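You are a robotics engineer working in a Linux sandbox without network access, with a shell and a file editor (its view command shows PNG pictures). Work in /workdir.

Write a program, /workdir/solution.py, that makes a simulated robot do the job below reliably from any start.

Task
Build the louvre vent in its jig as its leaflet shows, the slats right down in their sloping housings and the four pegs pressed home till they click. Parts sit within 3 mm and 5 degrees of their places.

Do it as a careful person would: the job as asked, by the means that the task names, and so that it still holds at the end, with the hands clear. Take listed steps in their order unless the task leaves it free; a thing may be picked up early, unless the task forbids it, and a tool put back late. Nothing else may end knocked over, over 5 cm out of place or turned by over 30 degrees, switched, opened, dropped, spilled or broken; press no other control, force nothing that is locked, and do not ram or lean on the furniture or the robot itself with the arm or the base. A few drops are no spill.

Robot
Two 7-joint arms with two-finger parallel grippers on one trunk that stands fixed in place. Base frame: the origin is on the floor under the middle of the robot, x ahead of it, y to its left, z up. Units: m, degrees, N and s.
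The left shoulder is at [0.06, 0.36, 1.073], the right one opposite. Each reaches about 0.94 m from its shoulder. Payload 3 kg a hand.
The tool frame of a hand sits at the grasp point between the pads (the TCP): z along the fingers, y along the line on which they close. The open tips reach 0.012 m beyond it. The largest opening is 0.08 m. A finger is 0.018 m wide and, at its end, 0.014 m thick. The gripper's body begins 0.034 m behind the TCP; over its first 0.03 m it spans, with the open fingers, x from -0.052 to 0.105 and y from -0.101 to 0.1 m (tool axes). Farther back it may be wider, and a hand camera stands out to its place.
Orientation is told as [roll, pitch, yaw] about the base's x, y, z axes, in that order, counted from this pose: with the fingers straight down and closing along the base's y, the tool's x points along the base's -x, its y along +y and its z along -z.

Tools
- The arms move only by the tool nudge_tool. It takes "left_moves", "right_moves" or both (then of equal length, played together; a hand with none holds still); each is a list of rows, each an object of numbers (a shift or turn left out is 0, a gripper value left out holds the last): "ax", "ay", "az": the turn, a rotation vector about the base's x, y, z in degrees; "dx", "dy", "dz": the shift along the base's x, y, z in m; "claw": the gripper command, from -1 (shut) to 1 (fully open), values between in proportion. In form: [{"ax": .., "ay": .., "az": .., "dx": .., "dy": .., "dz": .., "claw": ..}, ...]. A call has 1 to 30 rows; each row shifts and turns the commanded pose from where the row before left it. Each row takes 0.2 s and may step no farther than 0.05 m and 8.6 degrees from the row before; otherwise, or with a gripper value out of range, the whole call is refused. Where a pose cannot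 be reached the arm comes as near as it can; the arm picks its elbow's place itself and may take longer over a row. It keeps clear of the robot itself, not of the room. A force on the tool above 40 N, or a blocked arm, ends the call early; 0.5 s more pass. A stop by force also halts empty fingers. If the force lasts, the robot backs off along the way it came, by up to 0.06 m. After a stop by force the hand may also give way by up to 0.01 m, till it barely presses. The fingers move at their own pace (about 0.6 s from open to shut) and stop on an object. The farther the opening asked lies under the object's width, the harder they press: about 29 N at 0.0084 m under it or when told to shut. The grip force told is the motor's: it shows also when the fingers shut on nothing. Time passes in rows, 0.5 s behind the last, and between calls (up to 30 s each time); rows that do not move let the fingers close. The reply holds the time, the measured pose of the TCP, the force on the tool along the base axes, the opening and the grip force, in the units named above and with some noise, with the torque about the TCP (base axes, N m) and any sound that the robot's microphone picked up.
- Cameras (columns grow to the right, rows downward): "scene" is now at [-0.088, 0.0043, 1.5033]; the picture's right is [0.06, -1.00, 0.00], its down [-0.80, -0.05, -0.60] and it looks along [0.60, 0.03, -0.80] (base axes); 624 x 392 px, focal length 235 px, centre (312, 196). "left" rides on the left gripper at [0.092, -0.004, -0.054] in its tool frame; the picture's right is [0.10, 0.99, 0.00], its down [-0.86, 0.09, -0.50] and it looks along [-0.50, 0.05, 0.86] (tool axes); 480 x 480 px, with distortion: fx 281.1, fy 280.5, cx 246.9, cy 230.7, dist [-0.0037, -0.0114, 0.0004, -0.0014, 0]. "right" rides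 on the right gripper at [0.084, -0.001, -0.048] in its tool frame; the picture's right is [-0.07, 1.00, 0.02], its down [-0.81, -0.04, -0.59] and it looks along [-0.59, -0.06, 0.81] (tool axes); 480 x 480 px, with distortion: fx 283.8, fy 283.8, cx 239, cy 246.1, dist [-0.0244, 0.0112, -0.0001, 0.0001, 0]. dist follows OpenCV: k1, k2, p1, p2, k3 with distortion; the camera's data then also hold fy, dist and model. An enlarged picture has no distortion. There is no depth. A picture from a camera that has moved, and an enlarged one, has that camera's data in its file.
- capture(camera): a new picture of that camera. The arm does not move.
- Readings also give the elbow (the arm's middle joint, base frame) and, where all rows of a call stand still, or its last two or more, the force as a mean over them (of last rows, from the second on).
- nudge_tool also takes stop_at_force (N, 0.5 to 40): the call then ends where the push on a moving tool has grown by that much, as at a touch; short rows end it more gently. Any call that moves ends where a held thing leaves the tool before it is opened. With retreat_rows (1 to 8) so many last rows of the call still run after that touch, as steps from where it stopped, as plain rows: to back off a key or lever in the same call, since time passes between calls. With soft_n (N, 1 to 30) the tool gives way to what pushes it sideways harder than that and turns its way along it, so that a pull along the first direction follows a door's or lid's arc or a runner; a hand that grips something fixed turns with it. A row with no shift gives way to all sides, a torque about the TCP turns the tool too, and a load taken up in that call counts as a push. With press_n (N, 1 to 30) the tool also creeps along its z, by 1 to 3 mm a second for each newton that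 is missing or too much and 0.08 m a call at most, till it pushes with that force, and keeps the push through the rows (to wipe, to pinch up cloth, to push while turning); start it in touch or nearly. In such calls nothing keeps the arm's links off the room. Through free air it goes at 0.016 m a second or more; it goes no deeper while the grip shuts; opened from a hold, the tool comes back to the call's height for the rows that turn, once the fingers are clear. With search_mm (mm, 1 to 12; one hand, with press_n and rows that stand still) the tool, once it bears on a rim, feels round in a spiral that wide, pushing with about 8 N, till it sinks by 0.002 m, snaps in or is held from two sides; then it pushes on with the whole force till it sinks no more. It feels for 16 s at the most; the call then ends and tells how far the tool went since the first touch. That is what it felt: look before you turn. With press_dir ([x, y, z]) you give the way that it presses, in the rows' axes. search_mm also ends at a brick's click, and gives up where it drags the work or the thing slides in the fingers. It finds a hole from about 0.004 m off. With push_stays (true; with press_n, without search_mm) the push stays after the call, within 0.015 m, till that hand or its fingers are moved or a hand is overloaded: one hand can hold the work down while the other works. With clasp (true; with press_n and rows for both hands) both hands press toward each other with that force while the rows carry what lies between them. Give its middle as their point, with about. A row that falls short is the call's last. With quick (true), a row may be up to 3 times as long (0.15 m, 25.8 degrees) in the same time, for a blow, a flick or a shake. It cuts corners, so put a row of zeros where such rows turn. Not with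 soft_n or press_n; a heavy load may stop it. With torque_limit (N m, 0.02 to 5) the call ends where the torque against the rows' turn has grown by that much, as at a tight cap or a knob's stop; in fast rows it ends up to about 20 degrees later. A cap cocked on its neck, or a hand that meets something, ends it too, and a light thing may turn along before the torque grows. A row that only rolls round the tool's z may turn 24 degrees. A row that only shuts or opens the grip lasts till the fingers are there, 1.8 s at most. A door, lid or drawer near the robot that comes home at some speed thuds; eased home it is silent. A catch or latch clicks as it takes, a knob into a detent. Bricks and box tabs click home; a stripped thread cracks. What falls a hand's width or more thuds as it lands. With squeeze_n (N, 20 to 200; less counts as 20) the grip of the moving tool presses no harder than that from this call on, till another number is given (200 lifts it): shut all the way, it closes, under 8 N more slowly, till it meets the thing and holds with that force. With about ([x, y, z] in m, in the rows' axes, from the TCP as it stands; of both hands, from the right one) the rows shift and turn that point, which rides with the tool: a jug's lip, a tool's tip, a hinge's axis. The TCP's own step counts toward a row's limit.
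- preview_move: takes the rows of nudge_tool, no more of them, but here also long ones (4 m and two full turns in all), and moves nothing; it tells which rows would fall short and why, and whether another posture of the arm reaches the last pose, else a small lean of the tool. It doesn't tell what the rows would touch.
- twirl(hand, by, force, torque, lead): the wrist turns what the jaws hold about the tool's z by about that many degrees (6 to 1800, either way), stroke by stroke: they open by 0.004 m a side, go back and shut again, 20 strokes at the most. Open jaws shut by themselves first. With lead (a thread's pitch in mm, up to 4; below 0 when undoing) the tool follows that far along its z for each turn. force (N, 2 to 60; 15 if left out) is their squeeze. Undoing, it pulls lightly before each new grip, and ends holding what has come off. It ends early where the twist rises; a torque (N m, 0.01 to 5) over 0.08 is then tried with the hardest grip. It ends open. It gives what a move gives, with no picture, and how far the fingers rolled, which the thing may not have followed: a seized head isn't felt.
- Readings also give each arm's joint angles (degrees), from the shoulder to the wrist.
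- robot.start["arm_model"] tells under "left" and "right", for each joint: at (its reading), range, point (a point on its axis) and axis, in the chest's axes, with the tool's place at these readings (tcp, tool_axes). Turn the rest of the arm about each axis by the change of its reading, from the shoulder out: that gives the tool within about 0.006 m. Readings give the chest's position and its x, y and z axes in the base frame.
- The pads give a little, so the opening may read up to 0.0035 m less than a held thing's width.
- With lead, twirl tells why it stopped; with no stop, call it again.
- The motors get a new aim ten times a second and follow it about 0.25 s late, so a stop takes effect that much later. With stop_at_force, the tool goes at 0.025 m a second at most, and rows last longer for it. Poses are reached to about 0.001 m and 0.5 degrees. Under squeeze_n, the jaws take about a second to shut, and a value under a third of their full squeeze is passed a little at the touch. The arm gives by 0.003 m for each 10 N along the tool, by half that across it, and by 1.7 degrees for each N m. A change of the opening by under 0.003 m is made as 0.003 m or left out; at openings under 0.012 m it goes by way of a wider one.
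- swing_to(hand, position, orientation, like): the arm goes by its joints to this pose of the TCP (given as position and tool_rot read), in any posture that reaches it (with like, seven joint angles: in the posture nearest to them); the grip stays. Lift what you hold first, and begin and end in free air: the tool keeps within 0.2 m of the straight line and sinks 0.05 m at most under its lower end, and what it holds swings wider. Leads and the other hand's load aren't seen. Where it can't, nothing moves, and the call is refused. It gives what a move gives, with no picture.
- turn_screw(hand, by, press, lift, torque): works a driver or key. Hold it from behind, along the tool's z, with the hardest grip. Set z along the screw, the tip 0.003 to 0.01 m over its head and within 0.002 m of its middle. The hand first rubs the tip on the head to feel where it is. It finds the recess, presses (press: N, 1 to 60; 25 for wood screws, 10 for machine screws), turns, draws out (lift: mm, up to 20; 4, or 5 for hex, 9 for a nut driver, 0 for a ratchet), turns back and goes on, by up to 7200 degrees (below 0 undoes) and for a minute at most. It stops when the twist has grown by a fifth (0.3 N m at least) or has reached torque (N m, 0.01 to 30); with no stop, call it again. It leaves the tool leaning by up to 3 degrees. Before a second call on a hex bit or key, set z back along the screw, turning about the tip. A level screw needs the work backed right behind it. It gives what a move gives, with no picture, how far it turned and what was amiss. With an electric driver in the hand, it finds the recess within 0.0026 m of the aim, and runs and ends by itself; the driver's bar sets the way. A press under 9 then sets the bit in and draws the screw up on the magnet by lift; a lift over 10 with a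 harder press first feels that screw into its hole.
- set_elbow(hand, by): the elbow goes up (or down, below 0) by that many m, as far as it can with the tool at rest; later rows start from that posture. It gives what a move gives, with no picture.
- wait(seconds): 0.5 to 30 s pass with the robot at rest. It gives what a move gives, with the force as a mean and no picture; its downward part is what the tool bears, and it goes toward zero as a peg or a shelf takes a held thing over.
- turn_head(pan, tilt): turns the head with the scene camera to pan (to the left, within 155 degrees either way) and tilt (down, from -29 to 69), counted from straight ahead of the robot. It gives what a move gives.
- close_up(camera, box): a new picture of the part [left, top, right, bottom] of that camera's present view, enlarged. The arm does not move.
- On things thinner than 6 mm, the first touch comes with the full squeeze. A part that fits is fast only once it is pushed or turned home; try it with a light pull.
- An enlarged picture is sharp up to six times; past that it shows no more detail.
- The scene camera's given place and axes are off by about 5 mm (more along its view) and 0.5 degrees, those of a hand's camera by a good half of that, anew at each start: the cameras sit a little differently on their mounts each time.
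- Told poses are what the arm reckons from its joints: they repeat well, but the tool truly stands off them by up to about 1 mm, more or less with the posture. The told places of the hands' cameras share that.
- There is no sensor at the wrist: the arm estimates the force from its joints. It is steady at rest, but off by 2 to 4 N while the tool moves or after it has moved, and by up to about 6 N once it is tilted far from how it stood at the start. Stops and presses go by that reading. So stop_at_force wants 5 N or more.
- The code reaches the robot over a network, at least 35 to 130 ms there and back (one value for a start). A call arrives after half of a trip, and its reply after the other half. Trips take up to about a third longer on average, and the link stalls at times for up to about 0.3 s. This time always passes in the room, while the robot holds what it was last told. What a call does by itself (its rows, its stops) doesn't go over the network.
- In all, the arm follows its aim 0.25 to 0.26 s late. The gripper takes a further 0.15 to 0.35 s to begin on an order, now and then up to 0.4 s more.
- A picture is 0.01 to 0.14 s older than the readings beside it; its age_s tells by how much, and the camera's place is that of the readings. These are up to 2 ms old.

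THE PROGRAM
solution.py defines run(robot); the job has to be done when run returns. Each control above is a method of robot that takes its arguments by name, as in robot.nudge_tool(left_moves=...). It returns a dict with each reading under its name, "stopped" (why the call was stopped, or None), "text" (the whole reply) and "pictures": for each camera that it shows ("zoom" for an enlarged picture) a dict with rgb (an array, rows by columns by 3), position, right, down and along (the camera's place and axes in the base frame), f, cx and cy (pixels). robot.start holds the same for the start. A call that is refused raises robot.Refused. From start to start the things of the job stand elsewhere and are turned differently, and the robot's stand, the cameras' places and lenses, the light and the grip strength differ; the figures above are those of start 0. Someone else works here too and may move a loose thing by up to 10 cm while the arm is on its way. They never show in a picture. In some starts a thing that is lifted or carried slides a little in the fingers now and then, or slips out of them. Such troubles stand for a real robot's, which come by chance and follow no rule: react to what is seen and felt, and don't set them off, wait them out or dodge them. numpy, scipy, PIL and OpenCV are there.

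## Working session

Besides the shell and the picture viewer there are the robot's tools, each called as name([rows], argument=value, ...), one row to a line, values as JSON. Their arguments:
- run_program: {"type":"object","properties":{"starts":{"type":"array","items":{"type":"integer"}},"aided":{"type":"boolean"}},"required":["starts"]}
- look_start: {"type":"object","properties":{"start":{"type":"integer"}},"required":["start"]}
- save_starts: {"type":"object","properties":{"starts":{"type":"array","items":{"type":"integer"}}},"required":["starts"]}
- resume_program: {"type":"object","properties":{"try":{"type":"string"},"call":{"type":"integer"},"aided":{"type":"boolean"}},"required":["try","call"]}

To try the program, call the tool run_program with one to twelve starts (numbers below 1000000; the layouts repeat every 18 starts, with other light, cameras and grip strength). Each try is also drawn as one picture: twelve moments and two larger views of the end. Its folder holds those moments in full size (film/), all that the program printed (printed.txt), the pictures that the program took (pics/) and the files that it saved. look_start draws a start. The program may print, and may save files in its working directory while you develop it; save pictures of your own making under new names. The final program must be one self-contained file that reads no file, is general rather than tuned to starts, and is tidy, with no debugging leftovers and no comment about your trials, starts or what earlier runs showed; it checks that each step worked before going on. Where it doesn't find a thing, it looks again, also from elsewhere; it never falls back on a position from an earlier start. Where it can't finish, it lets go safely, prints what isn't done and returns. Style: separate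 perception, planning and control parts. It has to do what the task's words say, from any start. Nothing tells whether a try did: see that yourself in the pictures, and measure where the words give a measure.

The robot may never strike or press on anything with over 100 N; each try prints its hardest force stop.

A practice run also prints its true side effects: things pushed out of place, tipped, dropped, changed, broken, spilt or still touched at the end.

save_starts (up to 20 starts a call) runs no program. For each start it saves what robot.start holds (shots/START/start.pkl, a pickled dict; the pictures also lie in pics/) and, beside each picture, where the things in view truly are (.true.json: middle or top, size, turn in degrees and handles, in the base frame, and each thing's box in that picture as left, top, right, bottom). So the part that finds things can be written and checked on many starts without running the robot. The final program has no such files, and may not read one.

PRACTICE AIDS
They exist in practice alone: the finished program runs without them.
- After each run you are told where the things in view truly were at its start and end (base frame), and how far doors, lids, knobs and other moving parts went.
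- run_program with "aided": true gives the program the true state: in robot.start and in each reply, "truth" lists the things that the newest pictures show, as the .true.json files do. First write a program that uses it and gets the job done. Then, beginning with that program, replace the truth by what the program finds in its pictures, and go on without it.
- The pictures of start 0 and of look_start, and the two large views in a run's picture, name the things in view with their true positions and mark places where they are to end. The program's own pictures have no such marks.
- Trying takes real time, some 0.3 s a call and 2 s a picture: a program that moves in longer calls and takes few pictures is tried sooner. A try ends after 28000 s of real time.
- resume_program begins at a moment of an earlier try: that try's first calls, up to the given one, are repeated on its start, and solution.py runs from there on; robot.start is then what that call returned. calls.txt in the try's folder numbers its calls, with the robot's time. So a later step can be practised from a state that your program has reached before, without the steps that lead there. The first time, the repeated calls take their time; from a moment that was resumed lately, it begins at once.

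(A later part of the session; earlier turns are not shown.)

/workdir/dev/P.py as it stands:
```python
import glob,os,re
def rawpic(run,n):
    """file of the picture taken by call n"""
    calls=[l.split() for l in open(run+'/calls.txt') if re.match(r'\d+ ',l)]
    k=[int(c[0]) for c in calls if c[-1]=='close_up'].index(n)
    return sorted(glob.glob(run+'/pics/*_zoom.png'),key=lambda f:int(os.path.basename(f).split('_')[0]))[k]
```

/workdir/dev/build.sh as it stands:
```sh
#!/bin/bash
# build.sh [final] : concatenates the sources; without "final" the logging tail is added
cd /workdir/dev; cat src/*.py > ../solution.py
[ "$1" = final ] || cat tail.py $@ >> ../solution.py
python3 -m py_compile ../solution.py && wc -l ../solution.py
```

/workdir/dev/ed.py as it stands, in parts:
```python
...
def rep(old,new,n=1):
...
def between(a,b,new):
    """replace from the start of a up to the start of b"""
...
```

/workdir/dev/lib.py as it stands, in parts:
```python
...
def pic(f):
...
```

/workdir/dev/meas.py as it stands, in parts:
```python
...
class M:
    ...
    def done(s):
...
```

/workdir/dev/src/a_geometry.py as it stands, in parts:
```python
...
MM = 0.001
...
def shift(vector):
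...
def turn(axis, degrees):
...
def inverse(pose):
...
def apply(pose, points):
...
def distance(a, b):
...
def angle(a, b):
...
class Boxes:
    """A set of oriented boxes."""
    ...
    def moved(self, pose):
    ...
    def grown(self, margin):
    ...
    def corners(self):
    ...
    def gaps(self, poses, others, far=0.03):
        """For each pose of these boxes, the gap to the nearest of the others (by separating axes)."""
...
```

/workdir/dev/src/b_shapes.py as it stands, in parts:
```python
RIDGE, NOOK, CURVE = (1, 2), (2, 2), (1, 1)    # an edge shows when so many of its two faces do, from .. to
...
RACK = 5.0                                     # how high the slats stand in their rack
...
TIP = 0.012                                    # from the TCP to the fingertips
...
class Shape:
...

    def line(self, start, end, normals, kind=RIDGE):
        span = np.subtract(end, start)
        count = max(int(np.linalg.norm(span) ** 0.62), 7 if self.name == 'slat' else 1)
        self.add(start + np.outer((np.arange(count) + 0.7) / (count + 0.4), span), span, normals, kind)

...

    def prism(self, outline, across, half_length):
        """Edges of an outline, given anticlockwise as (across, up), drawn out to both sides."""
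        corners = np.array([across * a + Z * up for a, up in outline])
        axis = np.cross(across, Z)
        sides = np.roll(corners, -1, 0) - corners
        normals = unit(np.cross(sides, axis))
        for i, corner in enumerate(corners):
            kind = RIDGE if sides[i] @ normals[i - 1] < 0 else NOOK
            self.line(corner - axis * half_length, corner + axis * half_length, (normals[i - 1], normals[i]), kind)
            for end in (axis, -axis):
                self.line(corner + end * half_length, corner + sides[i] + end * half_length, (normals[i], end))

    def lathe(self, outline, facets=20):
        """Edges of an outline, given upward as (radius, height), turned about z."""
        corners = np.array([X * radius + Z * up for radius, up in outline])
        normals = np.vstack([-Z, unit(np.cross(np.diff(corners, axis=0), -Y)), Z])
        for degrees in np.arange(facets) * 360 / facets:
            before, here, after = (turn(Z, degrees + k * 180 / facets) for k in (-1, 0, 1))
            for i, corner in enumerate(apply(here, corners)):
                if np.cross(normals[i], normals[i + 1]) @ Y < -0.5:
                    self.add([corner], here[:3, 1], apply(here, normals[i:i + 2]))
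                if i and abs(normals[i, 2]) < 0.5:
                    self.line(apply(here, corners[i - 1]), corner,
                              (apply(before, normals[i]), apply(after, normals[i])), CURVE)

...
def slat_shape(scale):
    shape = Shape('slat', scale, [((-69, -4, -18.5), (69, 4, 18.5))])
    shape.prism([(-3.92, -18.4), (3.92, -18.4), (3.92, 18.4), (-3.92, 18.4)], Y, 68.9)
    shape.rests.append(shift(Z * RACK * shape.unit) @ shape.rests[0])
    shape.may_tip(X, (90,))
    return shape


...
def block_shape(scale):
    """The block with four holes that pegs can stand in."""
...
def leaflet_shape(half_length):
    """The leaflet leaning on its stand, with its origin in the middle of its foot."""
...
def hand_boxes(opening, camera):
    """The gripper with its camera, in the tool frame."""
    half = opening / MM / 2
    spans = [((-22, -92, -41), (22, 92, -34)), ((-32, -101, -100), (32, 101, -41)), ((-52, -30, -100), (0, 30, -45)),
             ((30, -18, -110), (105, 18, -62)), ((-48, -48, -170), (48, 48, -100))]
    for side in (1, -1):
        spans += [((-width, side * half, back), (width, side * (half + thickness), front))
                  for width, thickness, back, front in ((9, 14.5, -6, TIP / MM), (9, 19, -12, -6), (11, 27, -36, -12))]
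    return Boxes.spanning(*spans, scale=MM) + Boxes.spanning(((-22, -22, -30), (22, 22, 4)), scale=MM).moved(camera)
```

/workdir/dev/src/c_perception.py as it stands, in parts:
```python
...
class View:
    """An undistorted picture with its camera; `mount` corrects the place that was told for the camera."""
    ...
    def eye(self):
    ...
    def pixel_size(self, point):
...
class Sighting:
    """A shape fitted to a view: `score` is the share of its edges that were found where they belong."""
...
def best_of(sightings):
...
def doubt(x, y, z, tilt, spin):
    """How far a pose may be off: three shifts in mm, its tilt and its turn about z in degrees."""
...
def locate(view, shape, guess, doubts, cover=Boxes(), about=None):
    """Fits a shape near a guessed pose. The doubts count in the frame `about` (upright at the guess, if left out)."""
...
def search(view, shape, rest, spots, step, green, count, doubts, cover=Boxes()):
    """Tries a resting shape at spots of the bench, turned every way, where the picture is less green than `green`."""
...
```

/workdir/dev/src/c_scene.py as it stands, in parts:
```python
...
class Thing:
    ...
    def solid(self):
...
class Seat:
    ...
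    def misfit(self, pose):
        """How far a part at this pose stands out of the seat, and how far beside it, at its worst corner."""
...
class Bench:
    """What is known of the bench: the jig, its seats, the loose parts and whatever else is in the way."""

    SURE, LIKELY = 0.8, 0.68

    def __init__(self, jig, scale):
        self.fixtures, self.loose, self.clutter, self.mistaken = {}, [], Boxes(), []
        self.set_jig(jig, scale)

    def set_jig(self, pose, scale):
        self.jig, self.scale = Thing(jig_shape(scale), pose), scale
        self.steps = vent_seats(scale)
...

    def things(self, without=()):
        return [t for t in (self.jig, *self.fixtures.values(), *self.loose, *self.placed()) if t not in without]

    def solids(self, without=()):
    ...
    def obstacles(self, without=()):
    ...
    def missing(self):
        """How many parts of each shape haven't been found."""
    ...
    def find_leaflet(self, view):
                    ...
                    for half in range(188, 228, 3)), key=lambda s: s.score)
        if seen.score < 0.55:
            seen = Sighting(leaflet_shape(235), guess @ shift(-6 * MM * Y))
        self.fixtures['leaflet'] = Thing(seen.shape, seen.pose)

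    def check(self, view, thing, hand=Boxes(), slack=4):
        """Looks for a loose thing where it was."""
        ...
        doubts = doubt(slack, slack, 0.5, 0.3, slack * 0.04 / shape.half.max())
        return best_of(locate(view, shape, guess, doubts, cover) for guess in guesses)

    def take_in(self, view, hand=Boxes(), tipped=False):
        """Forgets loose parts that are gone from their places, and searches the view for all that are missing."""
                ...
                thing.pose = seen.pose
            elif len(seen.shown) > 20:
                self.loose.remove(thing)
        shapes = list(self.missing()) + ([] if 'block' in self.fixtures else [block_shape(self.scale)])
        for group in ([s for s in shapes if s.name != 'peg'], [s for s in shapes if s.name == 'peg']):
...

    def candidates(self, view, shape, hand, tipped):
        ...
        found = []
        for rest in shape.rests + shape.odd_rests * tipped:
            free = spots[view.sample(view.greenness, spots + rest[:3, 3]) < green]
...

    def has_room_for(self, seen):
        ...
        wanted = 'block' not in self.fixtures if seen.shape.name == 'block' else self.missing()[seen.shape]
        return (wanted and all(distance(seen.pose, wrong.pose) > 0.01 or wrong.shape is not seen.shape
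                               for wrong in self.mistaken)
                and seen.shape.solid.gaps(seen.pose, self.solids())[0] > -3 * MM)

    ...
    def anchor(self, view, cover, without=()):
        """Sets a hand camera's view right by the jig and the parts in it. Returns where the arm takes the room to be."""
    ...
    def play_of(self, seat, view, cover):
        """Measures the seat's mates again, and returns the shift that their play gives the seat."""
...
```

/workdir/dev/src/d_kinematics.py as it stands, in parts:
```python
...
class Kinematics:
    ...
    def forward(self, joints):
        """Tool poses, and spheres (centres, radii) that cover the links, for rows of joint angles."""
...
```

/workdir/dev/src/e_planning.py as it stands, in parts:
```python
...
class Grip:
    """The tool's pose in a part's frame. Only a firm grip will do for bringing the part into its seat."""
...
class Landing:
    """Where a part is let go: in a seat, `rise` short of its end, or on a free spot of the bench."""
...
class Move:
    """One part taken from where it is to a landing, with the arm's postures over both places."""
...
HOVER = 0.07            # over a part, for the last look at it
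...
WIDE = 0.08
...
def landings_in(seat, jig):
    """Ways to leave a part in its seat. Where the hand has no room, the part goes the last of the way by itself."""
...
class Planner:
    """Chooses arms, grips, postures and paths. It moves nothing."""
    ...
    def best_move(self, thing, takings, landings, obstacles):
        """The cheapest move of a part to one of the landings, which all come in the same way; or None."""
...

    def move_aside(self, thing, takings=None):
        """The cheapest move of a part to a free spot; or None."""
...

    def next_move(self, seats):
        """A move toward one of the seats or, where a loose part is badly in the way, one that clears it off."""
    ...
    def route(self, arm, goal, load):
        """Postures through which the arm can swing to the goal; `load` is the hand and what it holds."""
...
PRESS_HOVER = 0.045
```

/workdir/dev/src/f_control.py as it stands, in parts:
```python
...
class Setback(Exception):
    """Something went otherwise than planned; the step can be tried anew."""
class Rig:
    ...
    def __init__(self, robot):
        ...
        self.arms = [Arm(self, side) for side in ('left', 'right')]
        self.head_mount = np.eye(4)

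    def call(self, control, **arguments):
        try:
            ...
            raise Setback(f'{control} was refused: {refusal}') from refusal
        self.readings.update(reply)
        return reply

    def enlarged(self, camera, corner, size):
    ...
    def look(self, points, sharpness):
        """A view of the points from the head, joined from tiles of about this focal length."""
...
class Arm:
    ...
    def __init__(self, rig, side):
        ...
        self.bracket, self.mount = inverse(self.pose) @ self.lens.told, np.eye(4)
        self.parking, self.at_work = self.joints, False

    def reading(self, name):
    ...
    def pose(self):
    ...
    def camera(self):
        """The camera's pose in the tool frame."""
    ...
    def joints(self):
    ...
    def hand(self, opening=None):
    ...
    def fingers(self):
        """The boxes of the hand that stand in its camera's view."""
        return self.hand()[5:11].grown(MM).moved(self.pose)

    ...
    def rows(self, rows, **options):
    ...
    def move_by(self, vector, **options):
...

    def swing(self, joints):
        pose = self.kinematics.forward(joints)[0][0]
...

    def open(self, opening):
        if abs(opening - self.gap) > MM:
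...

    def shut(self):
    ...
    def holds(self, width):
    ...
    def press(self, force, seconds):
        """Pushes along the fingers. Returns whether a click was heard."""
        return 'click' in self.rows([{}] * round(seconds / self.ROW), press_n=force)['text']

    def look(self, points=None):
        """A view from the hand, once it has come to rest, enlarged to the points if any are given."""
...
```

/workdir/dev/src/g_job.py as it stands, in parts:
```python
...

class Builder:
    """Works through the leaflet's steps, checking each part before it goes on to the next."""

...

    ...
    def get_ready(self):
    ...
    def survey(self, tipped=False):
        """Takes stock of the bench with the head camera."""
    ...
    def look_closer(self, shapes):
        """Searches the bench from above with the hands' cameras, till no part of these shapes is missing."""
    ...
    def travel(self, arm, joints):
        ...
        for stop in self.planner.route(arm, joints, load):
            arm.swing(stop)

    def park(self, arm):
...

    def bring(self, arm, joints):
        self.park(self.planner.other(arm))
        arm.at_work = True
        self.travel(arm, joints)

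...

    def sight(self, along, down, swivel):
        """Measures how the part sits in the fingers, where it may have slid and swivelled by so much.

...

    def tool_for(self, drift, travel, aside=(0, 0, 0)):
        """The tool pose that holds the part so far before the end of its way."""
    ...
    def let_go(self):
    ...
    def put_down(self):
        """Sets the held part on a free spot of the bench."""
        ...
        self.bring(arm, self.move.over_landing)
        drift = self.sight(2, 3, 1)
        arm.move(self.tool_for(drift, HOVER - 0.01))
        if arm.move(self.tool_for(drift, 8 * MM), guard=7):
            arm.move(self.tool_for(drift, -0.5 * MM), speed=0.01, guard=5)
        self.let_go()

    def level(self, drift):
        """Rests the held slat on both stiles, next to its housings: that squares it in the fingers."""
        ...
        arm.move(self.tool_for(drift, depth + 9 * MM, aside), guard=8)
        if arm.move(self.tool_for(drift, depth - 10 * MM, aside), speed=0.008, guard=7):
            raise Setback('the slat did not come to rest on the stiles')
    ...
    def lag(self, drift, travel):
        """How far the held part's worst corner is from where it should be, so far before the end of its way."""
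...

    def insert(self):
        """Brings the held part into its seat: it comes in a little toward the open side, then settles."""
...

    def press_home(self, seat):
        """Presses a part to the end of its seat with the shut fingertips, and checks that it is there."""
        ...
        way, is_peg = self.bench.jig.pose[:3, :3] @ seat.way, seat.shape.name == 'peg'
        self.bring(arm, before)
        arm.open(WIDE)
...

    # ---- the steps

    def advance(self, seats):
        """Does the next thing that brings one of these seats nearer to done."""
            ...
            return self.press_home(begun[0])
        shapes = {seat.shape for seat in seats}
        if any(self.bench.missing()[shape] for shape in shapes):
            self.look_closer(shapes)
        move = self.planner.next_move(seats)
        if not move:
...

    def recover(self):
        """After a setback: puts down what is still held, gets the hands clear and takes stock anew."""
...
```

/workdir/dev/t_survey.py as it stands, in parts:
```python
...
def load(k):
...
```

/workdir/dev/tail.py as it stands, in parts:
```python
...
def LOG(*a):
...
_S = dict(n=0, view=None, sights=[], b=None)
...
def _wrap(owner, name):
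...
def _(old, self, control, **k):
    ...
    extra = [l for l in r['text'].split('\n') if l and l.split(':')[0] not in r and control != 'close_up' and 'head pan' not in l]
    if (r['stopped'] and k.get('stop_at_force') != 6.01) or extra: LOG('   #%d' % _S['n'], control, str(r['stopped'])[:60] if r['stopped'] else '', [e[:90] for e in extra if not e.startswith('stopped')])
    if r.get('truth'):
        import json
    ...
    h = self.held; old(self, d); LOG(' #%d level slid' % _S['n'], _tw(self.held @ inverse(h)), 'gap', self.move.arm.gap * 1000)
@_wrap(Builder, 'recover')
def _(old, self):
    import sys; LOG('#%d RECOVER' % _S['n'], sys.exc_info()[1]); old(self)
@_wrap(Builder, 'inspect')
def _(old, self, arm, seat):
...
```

View /workdir/pics/a.png

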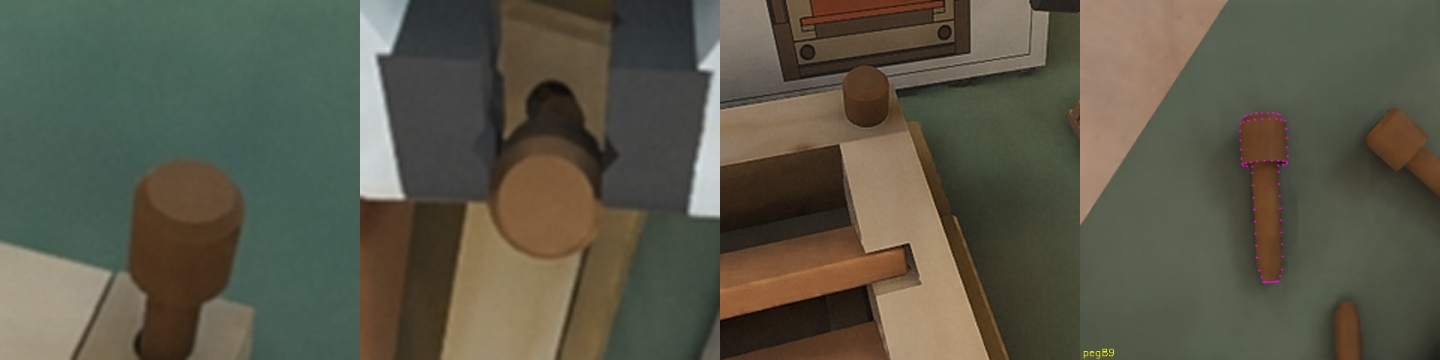

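```bash
cd /workdir && cat > dev/T <<'EOF'
#!/usr/bin/env python3
# T start word n0 n1 : changes of truth for things whose name has word
import json,sys,glob
d=sorted(glob.glob('/workdir/runs/*_start%s'%sys.argv[1]))[-1]; last=set()
for l in open(d+'/truth.jsonl'):
    n,t=json.loads(l)
    if int(sys.argv[3])<=n<=int(sys.argv[4]):
        now={'%s %d %d %d y%d t%d'%(x['name'].split()[-1],*[c*1000 for c in x['centre']],x['yaw'],x.get('tilt',0)) for x in t if sys.argv[2] in x['name']}
        if now-last: print(n,' | '.join(sorted(now-last)))
        last|=now
EOF
chmod +x dev/T; dev/T 6 peg 380 412; sed -n 383,390p runs/018_start6/calls.txt | tr '\n' ';'
cat >> dev/lib.py <<'EOF'
class FakeRobot:
    class Refused(Exception): pass
def state(f,start=None):
    """Builder from a saved state"""
    import re
    s=pickle.load(open(f,'rb')); start=start or re.search(r'start(\d+)',f).group(1)
    r=FakeRobot(); r.start=pickle.load(open('/workdir/shots/%d/start.pkl'%(int(start)%18),'rb'))
    b=Builder(r); b.rig.readings.update(s['readings']); b.rig.head_mount=s['head']
    for a,(m,p,w,br) in zip(b.arms,s['arms']): a.mount,a.parking,a.at_work,a.bracket=m,p,w,br
    B=b.bench=Bench(s['jig'],s['scale']); sh={x.shape.name:x.shape for x in B.seats}
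    B.loose=[Thing(sh[n],p) for n,p in s['loose']]
    for x,p,d in zip(B.seats,s['placed'],s['done']):
        x.thing=None if p is None else Thing(x.shape,p); x.done=d
    for n,(h,p) in s['fix'].items(): B.fixtures[n]=Thing(block_shape(s['scale']) if n=='block' else leaflet_shape(h[0]/MM),p)
    B.clutter=Boxes(*s['clutter']); b.planner=Planner(B,b.arms); return b
EOF
cd dev; python3 - <<'EOF'
from lib import *
for f in ('s397','s442'):
    b=state('../runs/018_start6/%s.pkl'%f); m=b.planner.next_move(b.bench.steps[-1]); a=m.arm
    print(m.over_part.round(),m.over_landing.round())
    b.rig.readings[a.side+'_joint angles']=m.over_part
    path=b.planner.route(a,m.over_landing,a.hand(0.014)); print([p.round() for p in path])
    P=a.kinematics.forward(np.linspace(m.over_part,path[0],7))[0]; print((P[:,:3,3]*1000).round().T)
print(a.kinematics.limits.T)
EOF
```

```text
380 peg 741 21 721 y163 t84 | peg 786 -64 721 y79 t84 | peg 819 -107 721 y32 t84 | peg 856 -56 721 y-148 t84
385 peg 823 -107 721 y127 t84
386 peg 847 -114 721 y-44 t84
387 peg 848 -115 721 y-44 t85
406 peg 786 -64 721 y84 t85
407 peg 786 -64 791 y84 t85
409 peg 787 -64 815 y84 t85
410 peg 393 -381 1218 y-179 t43
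412 peg 393 -381 1219 y-179 t43
383 538.7 s close_up;384 540.0 s nudge_tool;385 540.8 s nudge_tool;386 542.9 s nudge_tool;387 544.6 s nudge_tool;388 546.0 s nudge_tool;389 547.1 s nudge_tool;390 551.4 s nudge_tool;[-3. 59. 26. 81. 34. 32. 82.] [ 23.  68.  21.  53.  26.  59. -99.]
[array([ 23.,  68.,  21.,  53.,  26.,  59., -99.])]
[[781. 772. 758. 740. 717. 691. 661.]
 [-84. -35.  12.  57. 101. 142. 180.]
 [802. 808. 814. 821. 827. 833. 839.]]
[ 4. 60. 18. 78. 46. 13. 98.] [ 23.  68.  21.  54.  26.  58. -99.]
[array([ 23.,  68.,  21.,  54.,  26.,  58., -99.])]
[[ 834.  821.  799.  771.  738.  701.  661.]
 [-130.  -63.   -1.   55.  104.  146.  180.]
 [ 801.  808.  815.  822.  829.  834.  839.]]
[[-164.  -99. -164.    6. -164.  -33. -209.]
 [ 164.   99.  164.  174.  164.  179.  119.]]
```

```bash
cd /workdir/dev && cat t_survey.py t_bench.py; python3 - <<'EOF'
from lib import *
for run,s,n,side in (('018_start13','s174',194,0),('018_start11','s437',455,1),('018_start13','s174',144,0)):
    b=state('../runs/%s/%s.pkl'%(run,s)); a=b.arms[side]; v=View(pic(rawpic('../runs/'+run,n)))
    col=v.image[425:,255:275].mean(1); g=np.linalg.norm(np.diff(col,axis=0),axis=1); r=425+g.argmax()+.5
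    d=a.camera[:3,:3]@np.r_[(np.array([265,r])-v.centre)/v.f,1]; c=a.camera[:3,3]
    print(r,v.f,c*1000,[(x,round((c+d*(x*MM-c[0])/d[0])[2]*1000,1)) for x in (32,22,0)])
EOF
```

```text
from lib import *
J={0:(.573,.097,4),1:(.578,.165,8),2:(.555,.211,7),4:(.555,.116,-2),5:(.565,.131,8),6:(.58,.098,-3),7:(.583,.103,-2),11:(.576,.108,-3),12:(.591,.258,5),13:(.623,.158,-6),16:(.57,.216,10)}
def load(k):
    d=glob.glob(f'../runs/01[234]_start{k}')[0];fs=sorted(glob.glob(d+'/pics/*zoom.png'));T=json.load(open(d+'/truth.json'))
    v=View.joined([pic(f) for f in fs[1:]],np.eye(4));z=T[0]['foot_top_z'][0]
    j=shift((J[k][0],J[k][1],z))@turn(Z,J[k][2])
    b=max((locate(v,jig_shape(s),j,doubt(6,6,.1,.1,2)) for s in np.arange(.92,1.09,.02)),key=lambda s:s.score)
    j,s,m,sc=calibrate([v],b.pose,T[0]['size'][1]/.2,np.r_[doubt(9,9,.1,.01,3),.002],doubt(5,5,8,.5,.5))
    return v,j,s,T,sc
if __name__=='__main__':
  for k in J:
    t=time.time();v,j,s,T,sc=load(k);print(k,round(s,3),round(sc,2),v.size,round(v.grain,2),round(time.time()-t,1))
    def spots(st): return apply(j,np.stack(np.meshgrid(np.arange(-.35,.38,st),np.arange(-.28,.22,st),[0]),-1).reshape(-1,3))
    green=np.nanpercentile(v.sample(v.greenness,spots(.01)),80)-.09
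    for sh,n,st in((stile_shape('left stile',s,1),10,.005),(stile_shape('right stile',s,-1),10,.005),(rail_shape(s),12,.005),(block_shape(s),10,.005),(slat_shape(s),20,.004),(peg_shape(s),30,.003)):
        t=time.time();S=search(v,sh,sh.rests[0],spots(st),st,green,n,doubt(3,3,1,.3,3));S.sort(key=lambda s:-s.score)
        o=[];seen=[]
        for x in S:
            if any(distance(x.pose,y)<.004 and angle(x.pose,y)<10 for y in seen): continue
            seen.append(x.pose)
            ok=any(sh.name in u['name'] and np.linalg.norm(x.pose[:3,3]-u['centre'])<.022 and (sh.period==180 or sh.name=='peg' or abs((heading(x.pose[:3,0])-u['yaw']+180)%360-180)<5) for u in T)
            o.append('%d%s'%(x.score*100,'*' if ok else ''))
        print('  ',sh.name[:5],'%.1fs'%(time.time()-t),' '.join(o[:4 if n==10 else 7]),end=' |')
    print()
from t_survey import *
ims=[]
for k in (1,2,4,7,11,13,16):
    v,j,s,T,sc=load(k);t=time.time()
    b=Bench(j,s);b.find_leaflet(v);t1=time.time();b.take_in(v);t2=time.time();b.map_clutter(v)
    L=b.fixtures['leaflet'];l=inverse(j)@L.pose
    S=[b.check(v,x) for x in b.loose+list(b.fixtures.values())]
    print(k,'%.1f %.1f %.1f'%(t1-t,t2-t1,time.time()-t2),len(b.clutter.poses),L.shape.half[0],l[:2,3],round(heading(l[:3,0]),1),' '.join('%s%d/%d'%(x.shape.name[:2],x.score*100,1000*min([np.linalg.norm(x.pose[:3,3]-u['centre']) for u in T if x.shape.name in u['name']]+[.099])) for x in S))
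    im=draw(v,S)
    for c,h in zip(b.clutter.corners(),b.clutter.halves): cv2.polylines(im,[v.project(c[[0,2,6,4]]).astype(np.int32)],True,(0,int(h[2]*8000),255))
    q=v.project(apply(j,[(.45,-.24,0),(.45,.16,.05),(.05,-.24,0),(.05,.16,0)])).astype(int).clip(0);ims.append(im[q[:,1].min():q[:,1].max(),q[:,0].min():q[:,0].max()])
    pickle.dump((j,s,[(x.shape.name,x.pose) for x in b.loose],{n:(x.shape.half,x.pose) for n,x in b.fixtures.items()},(b.clutter.poses,b.clutter.halves)),open(f'/tmp/b{k}.pkl','wb'))
sheet(ims[:3]+ims[3:4]+ims[5:],3)
465.5 269.1 [ 93.036   0.492 -52.496] [(32, np.float64(-38.1)), (22, np.float64(-35.7)), (0, np.float64(-30.5))]
435.5 263.3 [ 81.388  -5.689 -43.277] [(32, np.float64(-26.0)), (22, np.float64(-22.5)), (0, np.float64(-14.9))]
465.5 269.1 [ 93.036   0.492 -52.496] [(32, np.float64(-38.1)), (22, np.float64(-35.7)), (0, np.float64(-30.5))]
```

```bash
cd /workdir/dev && python3 - <<'EOF'
from ed import *
rep("""        count = max(int(np.linalg.norm(span) ** 0.62), 7 if self.name == 'slat' else 1)
""","""        count = max(int(np.linalg.norm(span) ** 0.62), least)
""")
rep("def line(self, start, end, normals, kind=RIDGE):","def line(self, start, end, normals, kind=RIDGE, least=1):")
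rep("def prism(self, outline, across, half_length):","def prism(self, outline, across, half_length, least=1):")
rep("""                self.line(corner + end * half_length, corner + sides[i] + end * half_length, (normals[i], end))
""","""                start = corner + end * half_length
                self.line(start, start + sides[i], (normals[i], end), RIDGE, least)
""")
rep("(-3.92, 18.4)], Y, 68.9)","(-3.92, 18.4)], Y, 68.9, least=7)")
rep('''        """Edges of an outline, given upward as (radius, height), turned about z."""''','''        """The silhouette of an outline, given upward as (radius, height), turned about z."""''')
rep("apply(here, normals[i:i + 2]))","apply(here, normals[i:i + 2]), CURVE)")
rep("""                              (apply(before, normals[i]), apply(after, normals[i])), CURVE)""",
"""                              (apply(before, normals[i]), apply(after, normals[i])), CURVE, 4)""")
rep("return self.hand()[5:11].grown(MM)","return self.hand()[4:11].grown(MM)")
rep("""    spans = [((-22, -92, -41), (22, 92, -34)), ((-32, -101, -100), (32, 101, -41)), ((-52, -30, -100), (0, 30, -45)),
             ((30, -18, -110), (105, 18, -62)), ((-48, -48, -170), (48, 48, -100))]
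""","""    spans = [((-48, -48, -170), (48, 48, -100)), ((30, -18, -110), (105, 18, -62)), ((-52, -30, -100), (0, 30, -45)),
             ((-32, -101, -100), (32, 101, -41)), ((-22, -92, -41), (22, 92, -34))]
""")
between("    def swing(self, joints):","    def open(self",'''    def swing(self, start, end):
        """Goes by the joints from one posture to another; a stretch that is refused is split, at last done in rows."""
        poses = self.kinematics.forward(np.linspace(start, end, 4))[0]
        turned = Rotation.from_matrix(poses[-1, :3, :3] * (-1, 1, -1)).as_euler('xyz', degrees=True)
        try:
            arrived = not self.rig.call('swing_to', hand=self.side, position=poses[-1, :3, 3].tolist(),
                                        orientation=turned.tolist(), like=end.tolist())['stopped']
        except Setback:
            if np.abs(end - start).max() > 25:
                self.swing(start, (start + end) / 2)
                return self.swing((start + end) / 2, end)
            arrived = self.move(*poses[1:])
        if not arrived:
            raise Setback(f"the {self.side} arm was stopped on its way: {self.rig.readings['stopped']}")

''')
rep("            arm.swing(stop)","            arm.swing(arm.joints, stop)")
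rep("""        self.head_mount = np.eye(4)

""","""        self.head_mount, self.clicks = np.eye(4), 0

""")
rep("""        self.readings.update(reply)
""","""        self.readings.update(reply)
        self.clicks += 'click' in reply['text']
""")
rep('''        """Pushes along the fingers. Returns whether a click was heard."""
        return 'click' in self.rows([{}] * round(seconds / self.ROW), press_n=force)['text']''','''        """Pushes along the fingers."""
        self.rows([{}] * round(seconds / self.ROW), press_n=force)''')
rep("        self.parking, self.at_work = self.joints, False","        self.parking, self.at_work, self.way_out = self.joints, False, Z")
# scene
rep("""            elif len(seen.shown) > 20:
                self.loose.remove(thing)
""","""            elif seen.score < self.FAINT and len(seen.shown) > 20 and view.pixel_size(thing.pose[:3, 3]) < 1.2 * MM:
                self.loose.remove(thing)
        for seat in self.open_seats():
            if not seat.thing and self.missing()[seat.shape]:
                seen = self.in_seat(seat, view, hand)
                seat.thing = Thing(seen.shape, seen.pose) if seen.score > self.SURE else None
""")
rep("SURE, LIKELY = 0.8, 0.68","SURE, LIKELY, FAINT = 0.8, 0.68, 0.5")
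rep("""    def things(self, without=()):""",'''    def open_seats(self):
        """What is left to do of the first step that isn't done."""
        return next(filter(None, ([seat for seat in step if not seat.done] for step in self.steps)), [])

    def things(self, without=()):''')
rep('''    def take_in(self''','''    def in_seat(self, seat, view, hand):
        """Looks for a part in its seat, at any depth."""
        home, cover = self.jig.pose @ seat.pose, hand + self.cover([seat.thing])
        found = [locate(view, seat.shape, home @ shift(Z * out), doubt(0.8, 0.8, 1.5, 2, 0.5), cover, home)
                 for out in np.arange(0, seat.depth, 2 * MM)]
        return best_of([Sighting(seat.shape, home)]
                       + [seen for seen in found if seat.misfit(inverse(self.jig.pose) @ seen.pose)[1] < 3 * MM])

    def take_in(self''')
rep("""        return (wanted and all(distance(seen.pose, wrong.pose) > 0.01 or wrong.shape is not seen.shape
                               for wrong in self.mistaken)
                and seen.shape.solid.gaps(seen.pose, self.solids())[0] > -3 * MM)""",
"""        misled = sum(wrong.shape is seen.shape and distance(seen.pose, wrong.pose) < 0.01 for wrong in self.mistaken)
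        return wanted and misled < 2 and seen.shape.solid.gaps(seen.pose, self.solids())[0] > -3 * MM""")
# planner
rep('''    def move_aside(self, thing, takings=None):''','''    def move_on(self, move, held, seat=None):
        """A move for a part as it is held now: into the seat or, without one, to a free spot; or None."""
        takings = [(move.arm, [Grip(inverse(held), move.grip.width, 0)], np.zeros(1), move.arm.joints[None])]
        if not seat:
            return self.move_aside(move.thing, takings)
        return self.best_move(move.thing, takings, landings_in(seat, self.bench.jig.pose), self.bench.obstacles())

    def move_aside(self, thing, takings=None):''')
# job
rep("""        arm.at_work = True
""","""        arm.at_work, arm.way_out = True, way_out
""")
rep("def bring(self, arm, joints):","def bring(self, arm, joints, way_out=Z):")
rep("""        if seen.score < 0.55:
            raise Setback(f'the {thing.shape.name} is not where it was seen')""","""        if seen.score < 0.6:
            bench.loose.remove(thing)
            bench.mistaken.append(thing)
            raise Setback(f'the {thing.shape.name} is not where it was seen')""")
between("    def sight(self, along, down, swivel):","    def tool_for",'''    def follow_part(self, *slacks):
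        """Measures how the part sits in the fingers: (view, whether it was made out).

        A slack tells how far it may have slid along, slid down and swivelled; a later one has to fit clearly better.
        """
        arm, shape = self.move.arm, self.move.thing.shape
        view = arm.look(shape.solid.grown(0.045).moved(arm.pose @ self.held).corners())
        if not arm.holds(self.move.grip.width):
            raise Setback(f'the {shape.name} has left the fingers')
        pads, cover = arm.pose @ shift(Z * TIP / 3) @ turn(X, 90), arm.fingers() + self.bench.cover()
        guess, bar, made_out = arm.pose @ self.held, 0.4, False
        for along, down, swivel in slacks:
            seen = locate(view, shape, guess, doubt(along, down, 0.4, 0.6, swivel), cover, pads)
            if seen.score > bar:
                self.held, made_out = inverse(arm.pose) @ seen.pose, True
            bar = max(seen.score + 0.15, 0.6)
        return view, made_out

    def sight(self, *slacks):
        """Measures the held part and its seat. Returns how the seat has shifted for this arm."""
        arm, seat = self.move.arm, self.move.landing.seat
        view, made_out = self.follow_part(*slacks)
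        if not made_out and seat.shape.name != 'peg':
            raise Setback(f"the {seat.shape.name} can't be made out in the fingers")
        cover = arm.fingers() + seat.shape.solid.grown(MM).moved(arm.pose @ self.held)
        return self.bench.anchor(view, cover) @ self.bench.play_of(seat, view, cover)

''')
rep("""        drift = self.sight(2, 3, 1)
        arm.move(self.tool_for(drift, HOVER - 0.01))
        if arm.move(self.tool_for(drift, 8 * MM), guard=7):
            arm.move(self.tool_for(drift, -0.5 * MM), speed=0.01, guard=5)
""","""        self.follow_part(*CARRIED)
        arm.move(self.tool_for(np.eye(4), HOVER - 0.01), guard=7)
        if arm.move(self.tool_for(np.eye(4), 8 * MM), guard=7):
            arm.move(self.tool_for(np.eye(4), -1.5 * MM), speed=0.008, guard=5)
""")
between("    def insert(self):","    def press_home",'''    def carry(self):
        """Brings the held part before its seat, by another way if it has slid far. Returns the seat's shift."""
        move = self.move
        self.bring(move.arm, move.over_landing, move.landing.way)
        drift = self.sight(*CARRIED)
        slid = self.held @ move.grip.pose
        if distance(slid, np.eye(4)) > 8 * MM or angle(slid, np.eye(4)) > 7:
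            onward = self.planner.move_on(move, self.held, move.landing.seat)
            if not onward:
                raise Setback(f'the {move.thing.shape.name} sits badly in the fingers')
            move.grip, move.landing, move.over_landing = onward.grip, onward.landing, onward.over_landing
            self.bring(move.arm, move.over_landing, move.landing.way)
            drift = self.sight(*CARRIED)
        return drift

    def insert(self):
        """Brings the held part into its seat: it comes in a little toward the open side, then settles."""
        drift = self.carry()
        arm, landing = self.move.arm, self.move.landing
        seat, axes = landing.seat, self.bench.jig.pose[:3, :3]
        aside, mouth = axes @ seat.open_side * 1.1 * MM, seat.depth + 4 * MM
        entered = max(seat.depth - 10 * MM, landing.rise)
        for dodge in ((0, 0), (0, 0), (1, 0), (-1, 0), (0, 1), (0, -1)):
            dodge = (axes @ seat.pose[:3, :2]) @ dodge * (2 * MM if seat.shape.name == 'peg' else MM)
            arm.move(self.tool_for(drift, mouth + 10 * MM, aside), guard=8)
            if seat.shape.name == 'slat':
                self.level(drift)
            arm.move(self.tool_for(drift, mouth, aside), guard=8)
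            drift = self.sight(LEVELLED) if seat.shape.name == 'slat' else self.sight(*CARRIED)
            arm.move(self.tool_for(drift, seat.depth + 2 * MM, aside + dodge), speed=0.012, guard=8)
            arm.move(self.tool_for(drift, seat.depth - 3 * MM, aside + dodge),
                     self.tool_for(drift, max(seat.depth - 6 * MM, entered), dodge / 2),
                     self.tool_for(drift, entered), speed=0.012, guard=8)
            drift = self.sight(CAUGHT)
            if self.lag(drift, entered) < 3.5 * MM:
                arm.move(self.tool_for(drift, landing.rise), speed=0.015, guard=8)
                if entered - landing.rise < 10 * MM or self.lag(self.sight(CAUGHT), landing.rise) < 8 * MM:
                    return self.let_go()
            arm.move_by(landing.way * ((self.tool_for(drift, mouth + 10 * MM) - arm.pose)[:3, 3] @ landing.way), guard=15)
        raise Setback(f'the {seat.name} does not go in')

    def inspect(self, arm, seat):
        """Looks at a part in its seat. Returns how far it stands out, and where the arm takes the room to be."""
        bench, thing, fingers = self.bench, seat.thing, arm.fingers()
        view = arm.look(thing.solid.grown(0.045).corners())
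        drift = bench.anchor(view, fingers + thing.solid, [thing])
        seen = bench.in_seat(seat, view, fingers)
        if seen.score < bench.FAINT:
            seat.thing = None
            raise Setback(f'the {seat.name} is not seen in its seat')
        thing.pose = seen.pose
        return seat.misfit(inverse(bench.jig.pose) @ seen.pose)[0], drift

''')
between("        self.bring(arm, before)","    # ---- the steps",'''        self.bring(arm, before, way)
        arm.open(WIDE)
        out, drift = self.inspect(arm, seat)
        home, clicks = drift @ home, self.rig.clicks
        arm.shut()
        arm.move(shift(way * (out + 5 * MM)) @ home, guard=7)
        arm.move(shift(-way * 2 * MM) @ home, speed=0.012, guard=6.01)
        for _ in range(3):
            arm.press(30 if is_peg else 12, 2.4 if is_peg else 1.0)
            felt = (arm.pose - home)[:3, 3] @ way
            LOG('  pressed', felt * 1000, arm.reading('wrist_force'), self.rig.clicks - clicks) if is_peg else 0
            if self.rig.clicks > clicks or (felt < MM and not is_peg):
                break
        arm.move(shift(way * PRESS_HOVER) @ home)
        arm.open(WIDE)
        out, _ = self.inspect(arm, seat)
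        seat.done = felt < 1.5 * MM and out < 3.5 * MM
        LOG(seat.name, 'felt', round(felt * 1000, 1), 'seen', round(out * 1000, 1))
        if not seat.done:
            raise Setback(f'the {seat.name} still stands {max(felt, out) / MM:.1f} mm proud')

''')
between("        shapes = {seat.shape for seat in seats}\n        if any(self.bench","        move = self.planner.next_move","")
between("    def recover(self):",None,'''    def free_hands(self):
        """Backs the hands out of the work and puts down what is still held: on a free spot, or where it came from."""
        for arm in self.arms:
            short = self.bench.jig.pose[2, 3] + 0.115 - arm.pose[2, 3]
            if arm.at_work and short > 0:
                arm.move_by(arm.way_out * short / arm.way_out[2], guard=15)
        move = self.move
        if move and move.arm.gap > 3 * MM:
            back = Move(0, move.arm, move.thing, move.grip, Landing(move.thing.pose, Z), move.over_part, move.over_part)
            move.grip.width = move.arm.gap + MM
            self.move = self.planner.move_on(move, self.held) or back
            self.put_down()
        self.move = self.held = None

    def recover(self, step):
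        """After a setback: gets the hands clear and takes stock anew."""
        self.free_hands()
        self.survey(tipped=True)
        self.look_closer({seat.shape for seat in step})

    def work_through(self, step):
        patience, upset = 4 + 2 * len(step), False
        while seats := [seat for seat in step if not seat.done]:
            try:
                if upset:
                    self.recover(step)
                upset = False
                self.advance(seats)
            except Setback as setback:
                if not patience:
                    raise
                patience, upset = patience - 1, True
                print(f'Trying again: {setback}.')
                LOG('#%d SETBACK' % _S['n'], setback)

    def build(self):
        self.get_ready()
        for step in self.bench.steps:
            if step is self.bench.steps[-1]:
                self.survey()
            self.look_closer({seat.shape for seat in step})
            self.work_through(step)

    def wind_up(self):
        if self.planner:
            self.free_hands()
            for arm in self.arms:
                self.park(arm)


def run(robot):
    builder = Builder(robot)
    for stage in (builder.build, builder.wind_up):
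        try:
            stage()
        except Setback as setback:
            print(f'Stopped: {setback}.')
    undone = [seat.name for seat in builder.bench.seats if not seat.done] if builder.bench else ['the whole vent']
    print(f"Not done: {', '.join(undone)}." if undone else 'The louvre vent is built.')
''')
rep('''class Builder:
''','''# How far a held part may have slid along and down the fingers (mm) and swivelled between them (degrees)
CARRIED = (2, 3, 1), (12, 5, 8)
LEVELLED = 2, 0.4, 0.15
CAUGHT = 0.5, 0.3, 4


class Builder:
''')
rep("""@_wrap(Builder, 'recover')
def _(old, self):
    import sys; LOG('#%d RECOVER' % _S['n'], sys.exc_info()[1]); old(self)
""","")
rep("""    if r.get('truth'):""","""    if any(w in r['text'] for w in ('click', 'thud', 'sound')): LOG('   #%d' % _S['n'], [l[:70] for l in r['text'].split('\\n') if any(w in l for w in ('click', 'thud', 'sound'))])
    if r.get('truth'):""")
rep("(r['stopped'] and k.get('stop_at_force') != 6.01)","(r['stopped'] and k.get('stop_at_force') not in (6.01, 7.01))")
rep("speed=0.008, guard=7):","speed=0.008, guard=7.01):")
rep("str(r['stopped'])[:60]","str(r['stopped']).replace('the force on the tool', 'F')[11:70]")
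EOF
./build.sh; python3 t_bench.py | cut -d' ' -f1,3,9- 
```

```text
1940 ../solution.py
1 7.7 -0.0 ri95/15 ra95/15 ra93/14 le91/14 sl93/27 sl91/28 sl91/26 sl91/26 pe83/15 pe78/15 pe78/14 le96/99 bl94/99
2 8.4 -0.0 ra95/1 le94/1 ra94/1 ri92/1 sl89/8 sl88/8 sl88/2 sl86/9 pe85/1 pe85/2 pe84/2 pe78/2 le96/99 bl95/99
4 7.2 -0.0 ra96/3 ri95/3 sl92/2 sl92/7 sl91/7 ra90/4 le90/3 sl90/7 pe87/4 pe85/3 pe84/2 le95/99 bl91/99
7 8.8 0.0 ri93/13 ra92/12 sl90/9 le90/13 sl90/9 sl90/9 ra89/13 sl87/9 pe84/13 pe78/12 pe74/13 le94/99 bl94/99
11 7.5 0.138] -0.5 ri95/7 ra92/6 sl92/15 le91/7 ra90/7 sl89/14 sl88/14 sl90/14 pe90/6 pe89/6 pe88/6 pe79/6 le96/99 bl95/99
13 8.5 ] 0.0 ra95/10 ri93/10 sl92/17 le91/10 ra90/11 sl91/18 sl90/18 sl89/17 pe91/11 pe90/10 pe88/10 pe85/11 le96/99 bl94/99
16 7.8 -0.0 le94/6 ra92/7 ri91/6 sl90/8 ra91/7 sl93/8 sl88/9 sl86/8 pe87/7 pe80/8 pe73/9 le95/99 bl92/99
```

```bash
cd /workdir/dev && python3 - <<'EOF'
from ed import *
rep("shape.rests.append(shift(Z * RACK * shape.unit) @ shape.rests[0])","shape.rests.insert(0, shift(Z * RACK * shape.unit) @ shape.rests[0])")
rep("for rest in shape.rests + shape.odd_rests * tipped:","for rest in shape.rests[:1] + shape.odd_rests * tipped:")
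rep("""        return best_of(locate(view, shape, guess, doubts, cover) for guess in guesses)
""","""        usual, *others = (locate(view, shape, guess, doubts, cover) for guess in guesses)
        return best_of([usual] + [seen for seen in others if seen.score > usual.score + 0.03])
""")
EOF
./build.sh
```

```text
1941 ../solution.py
```

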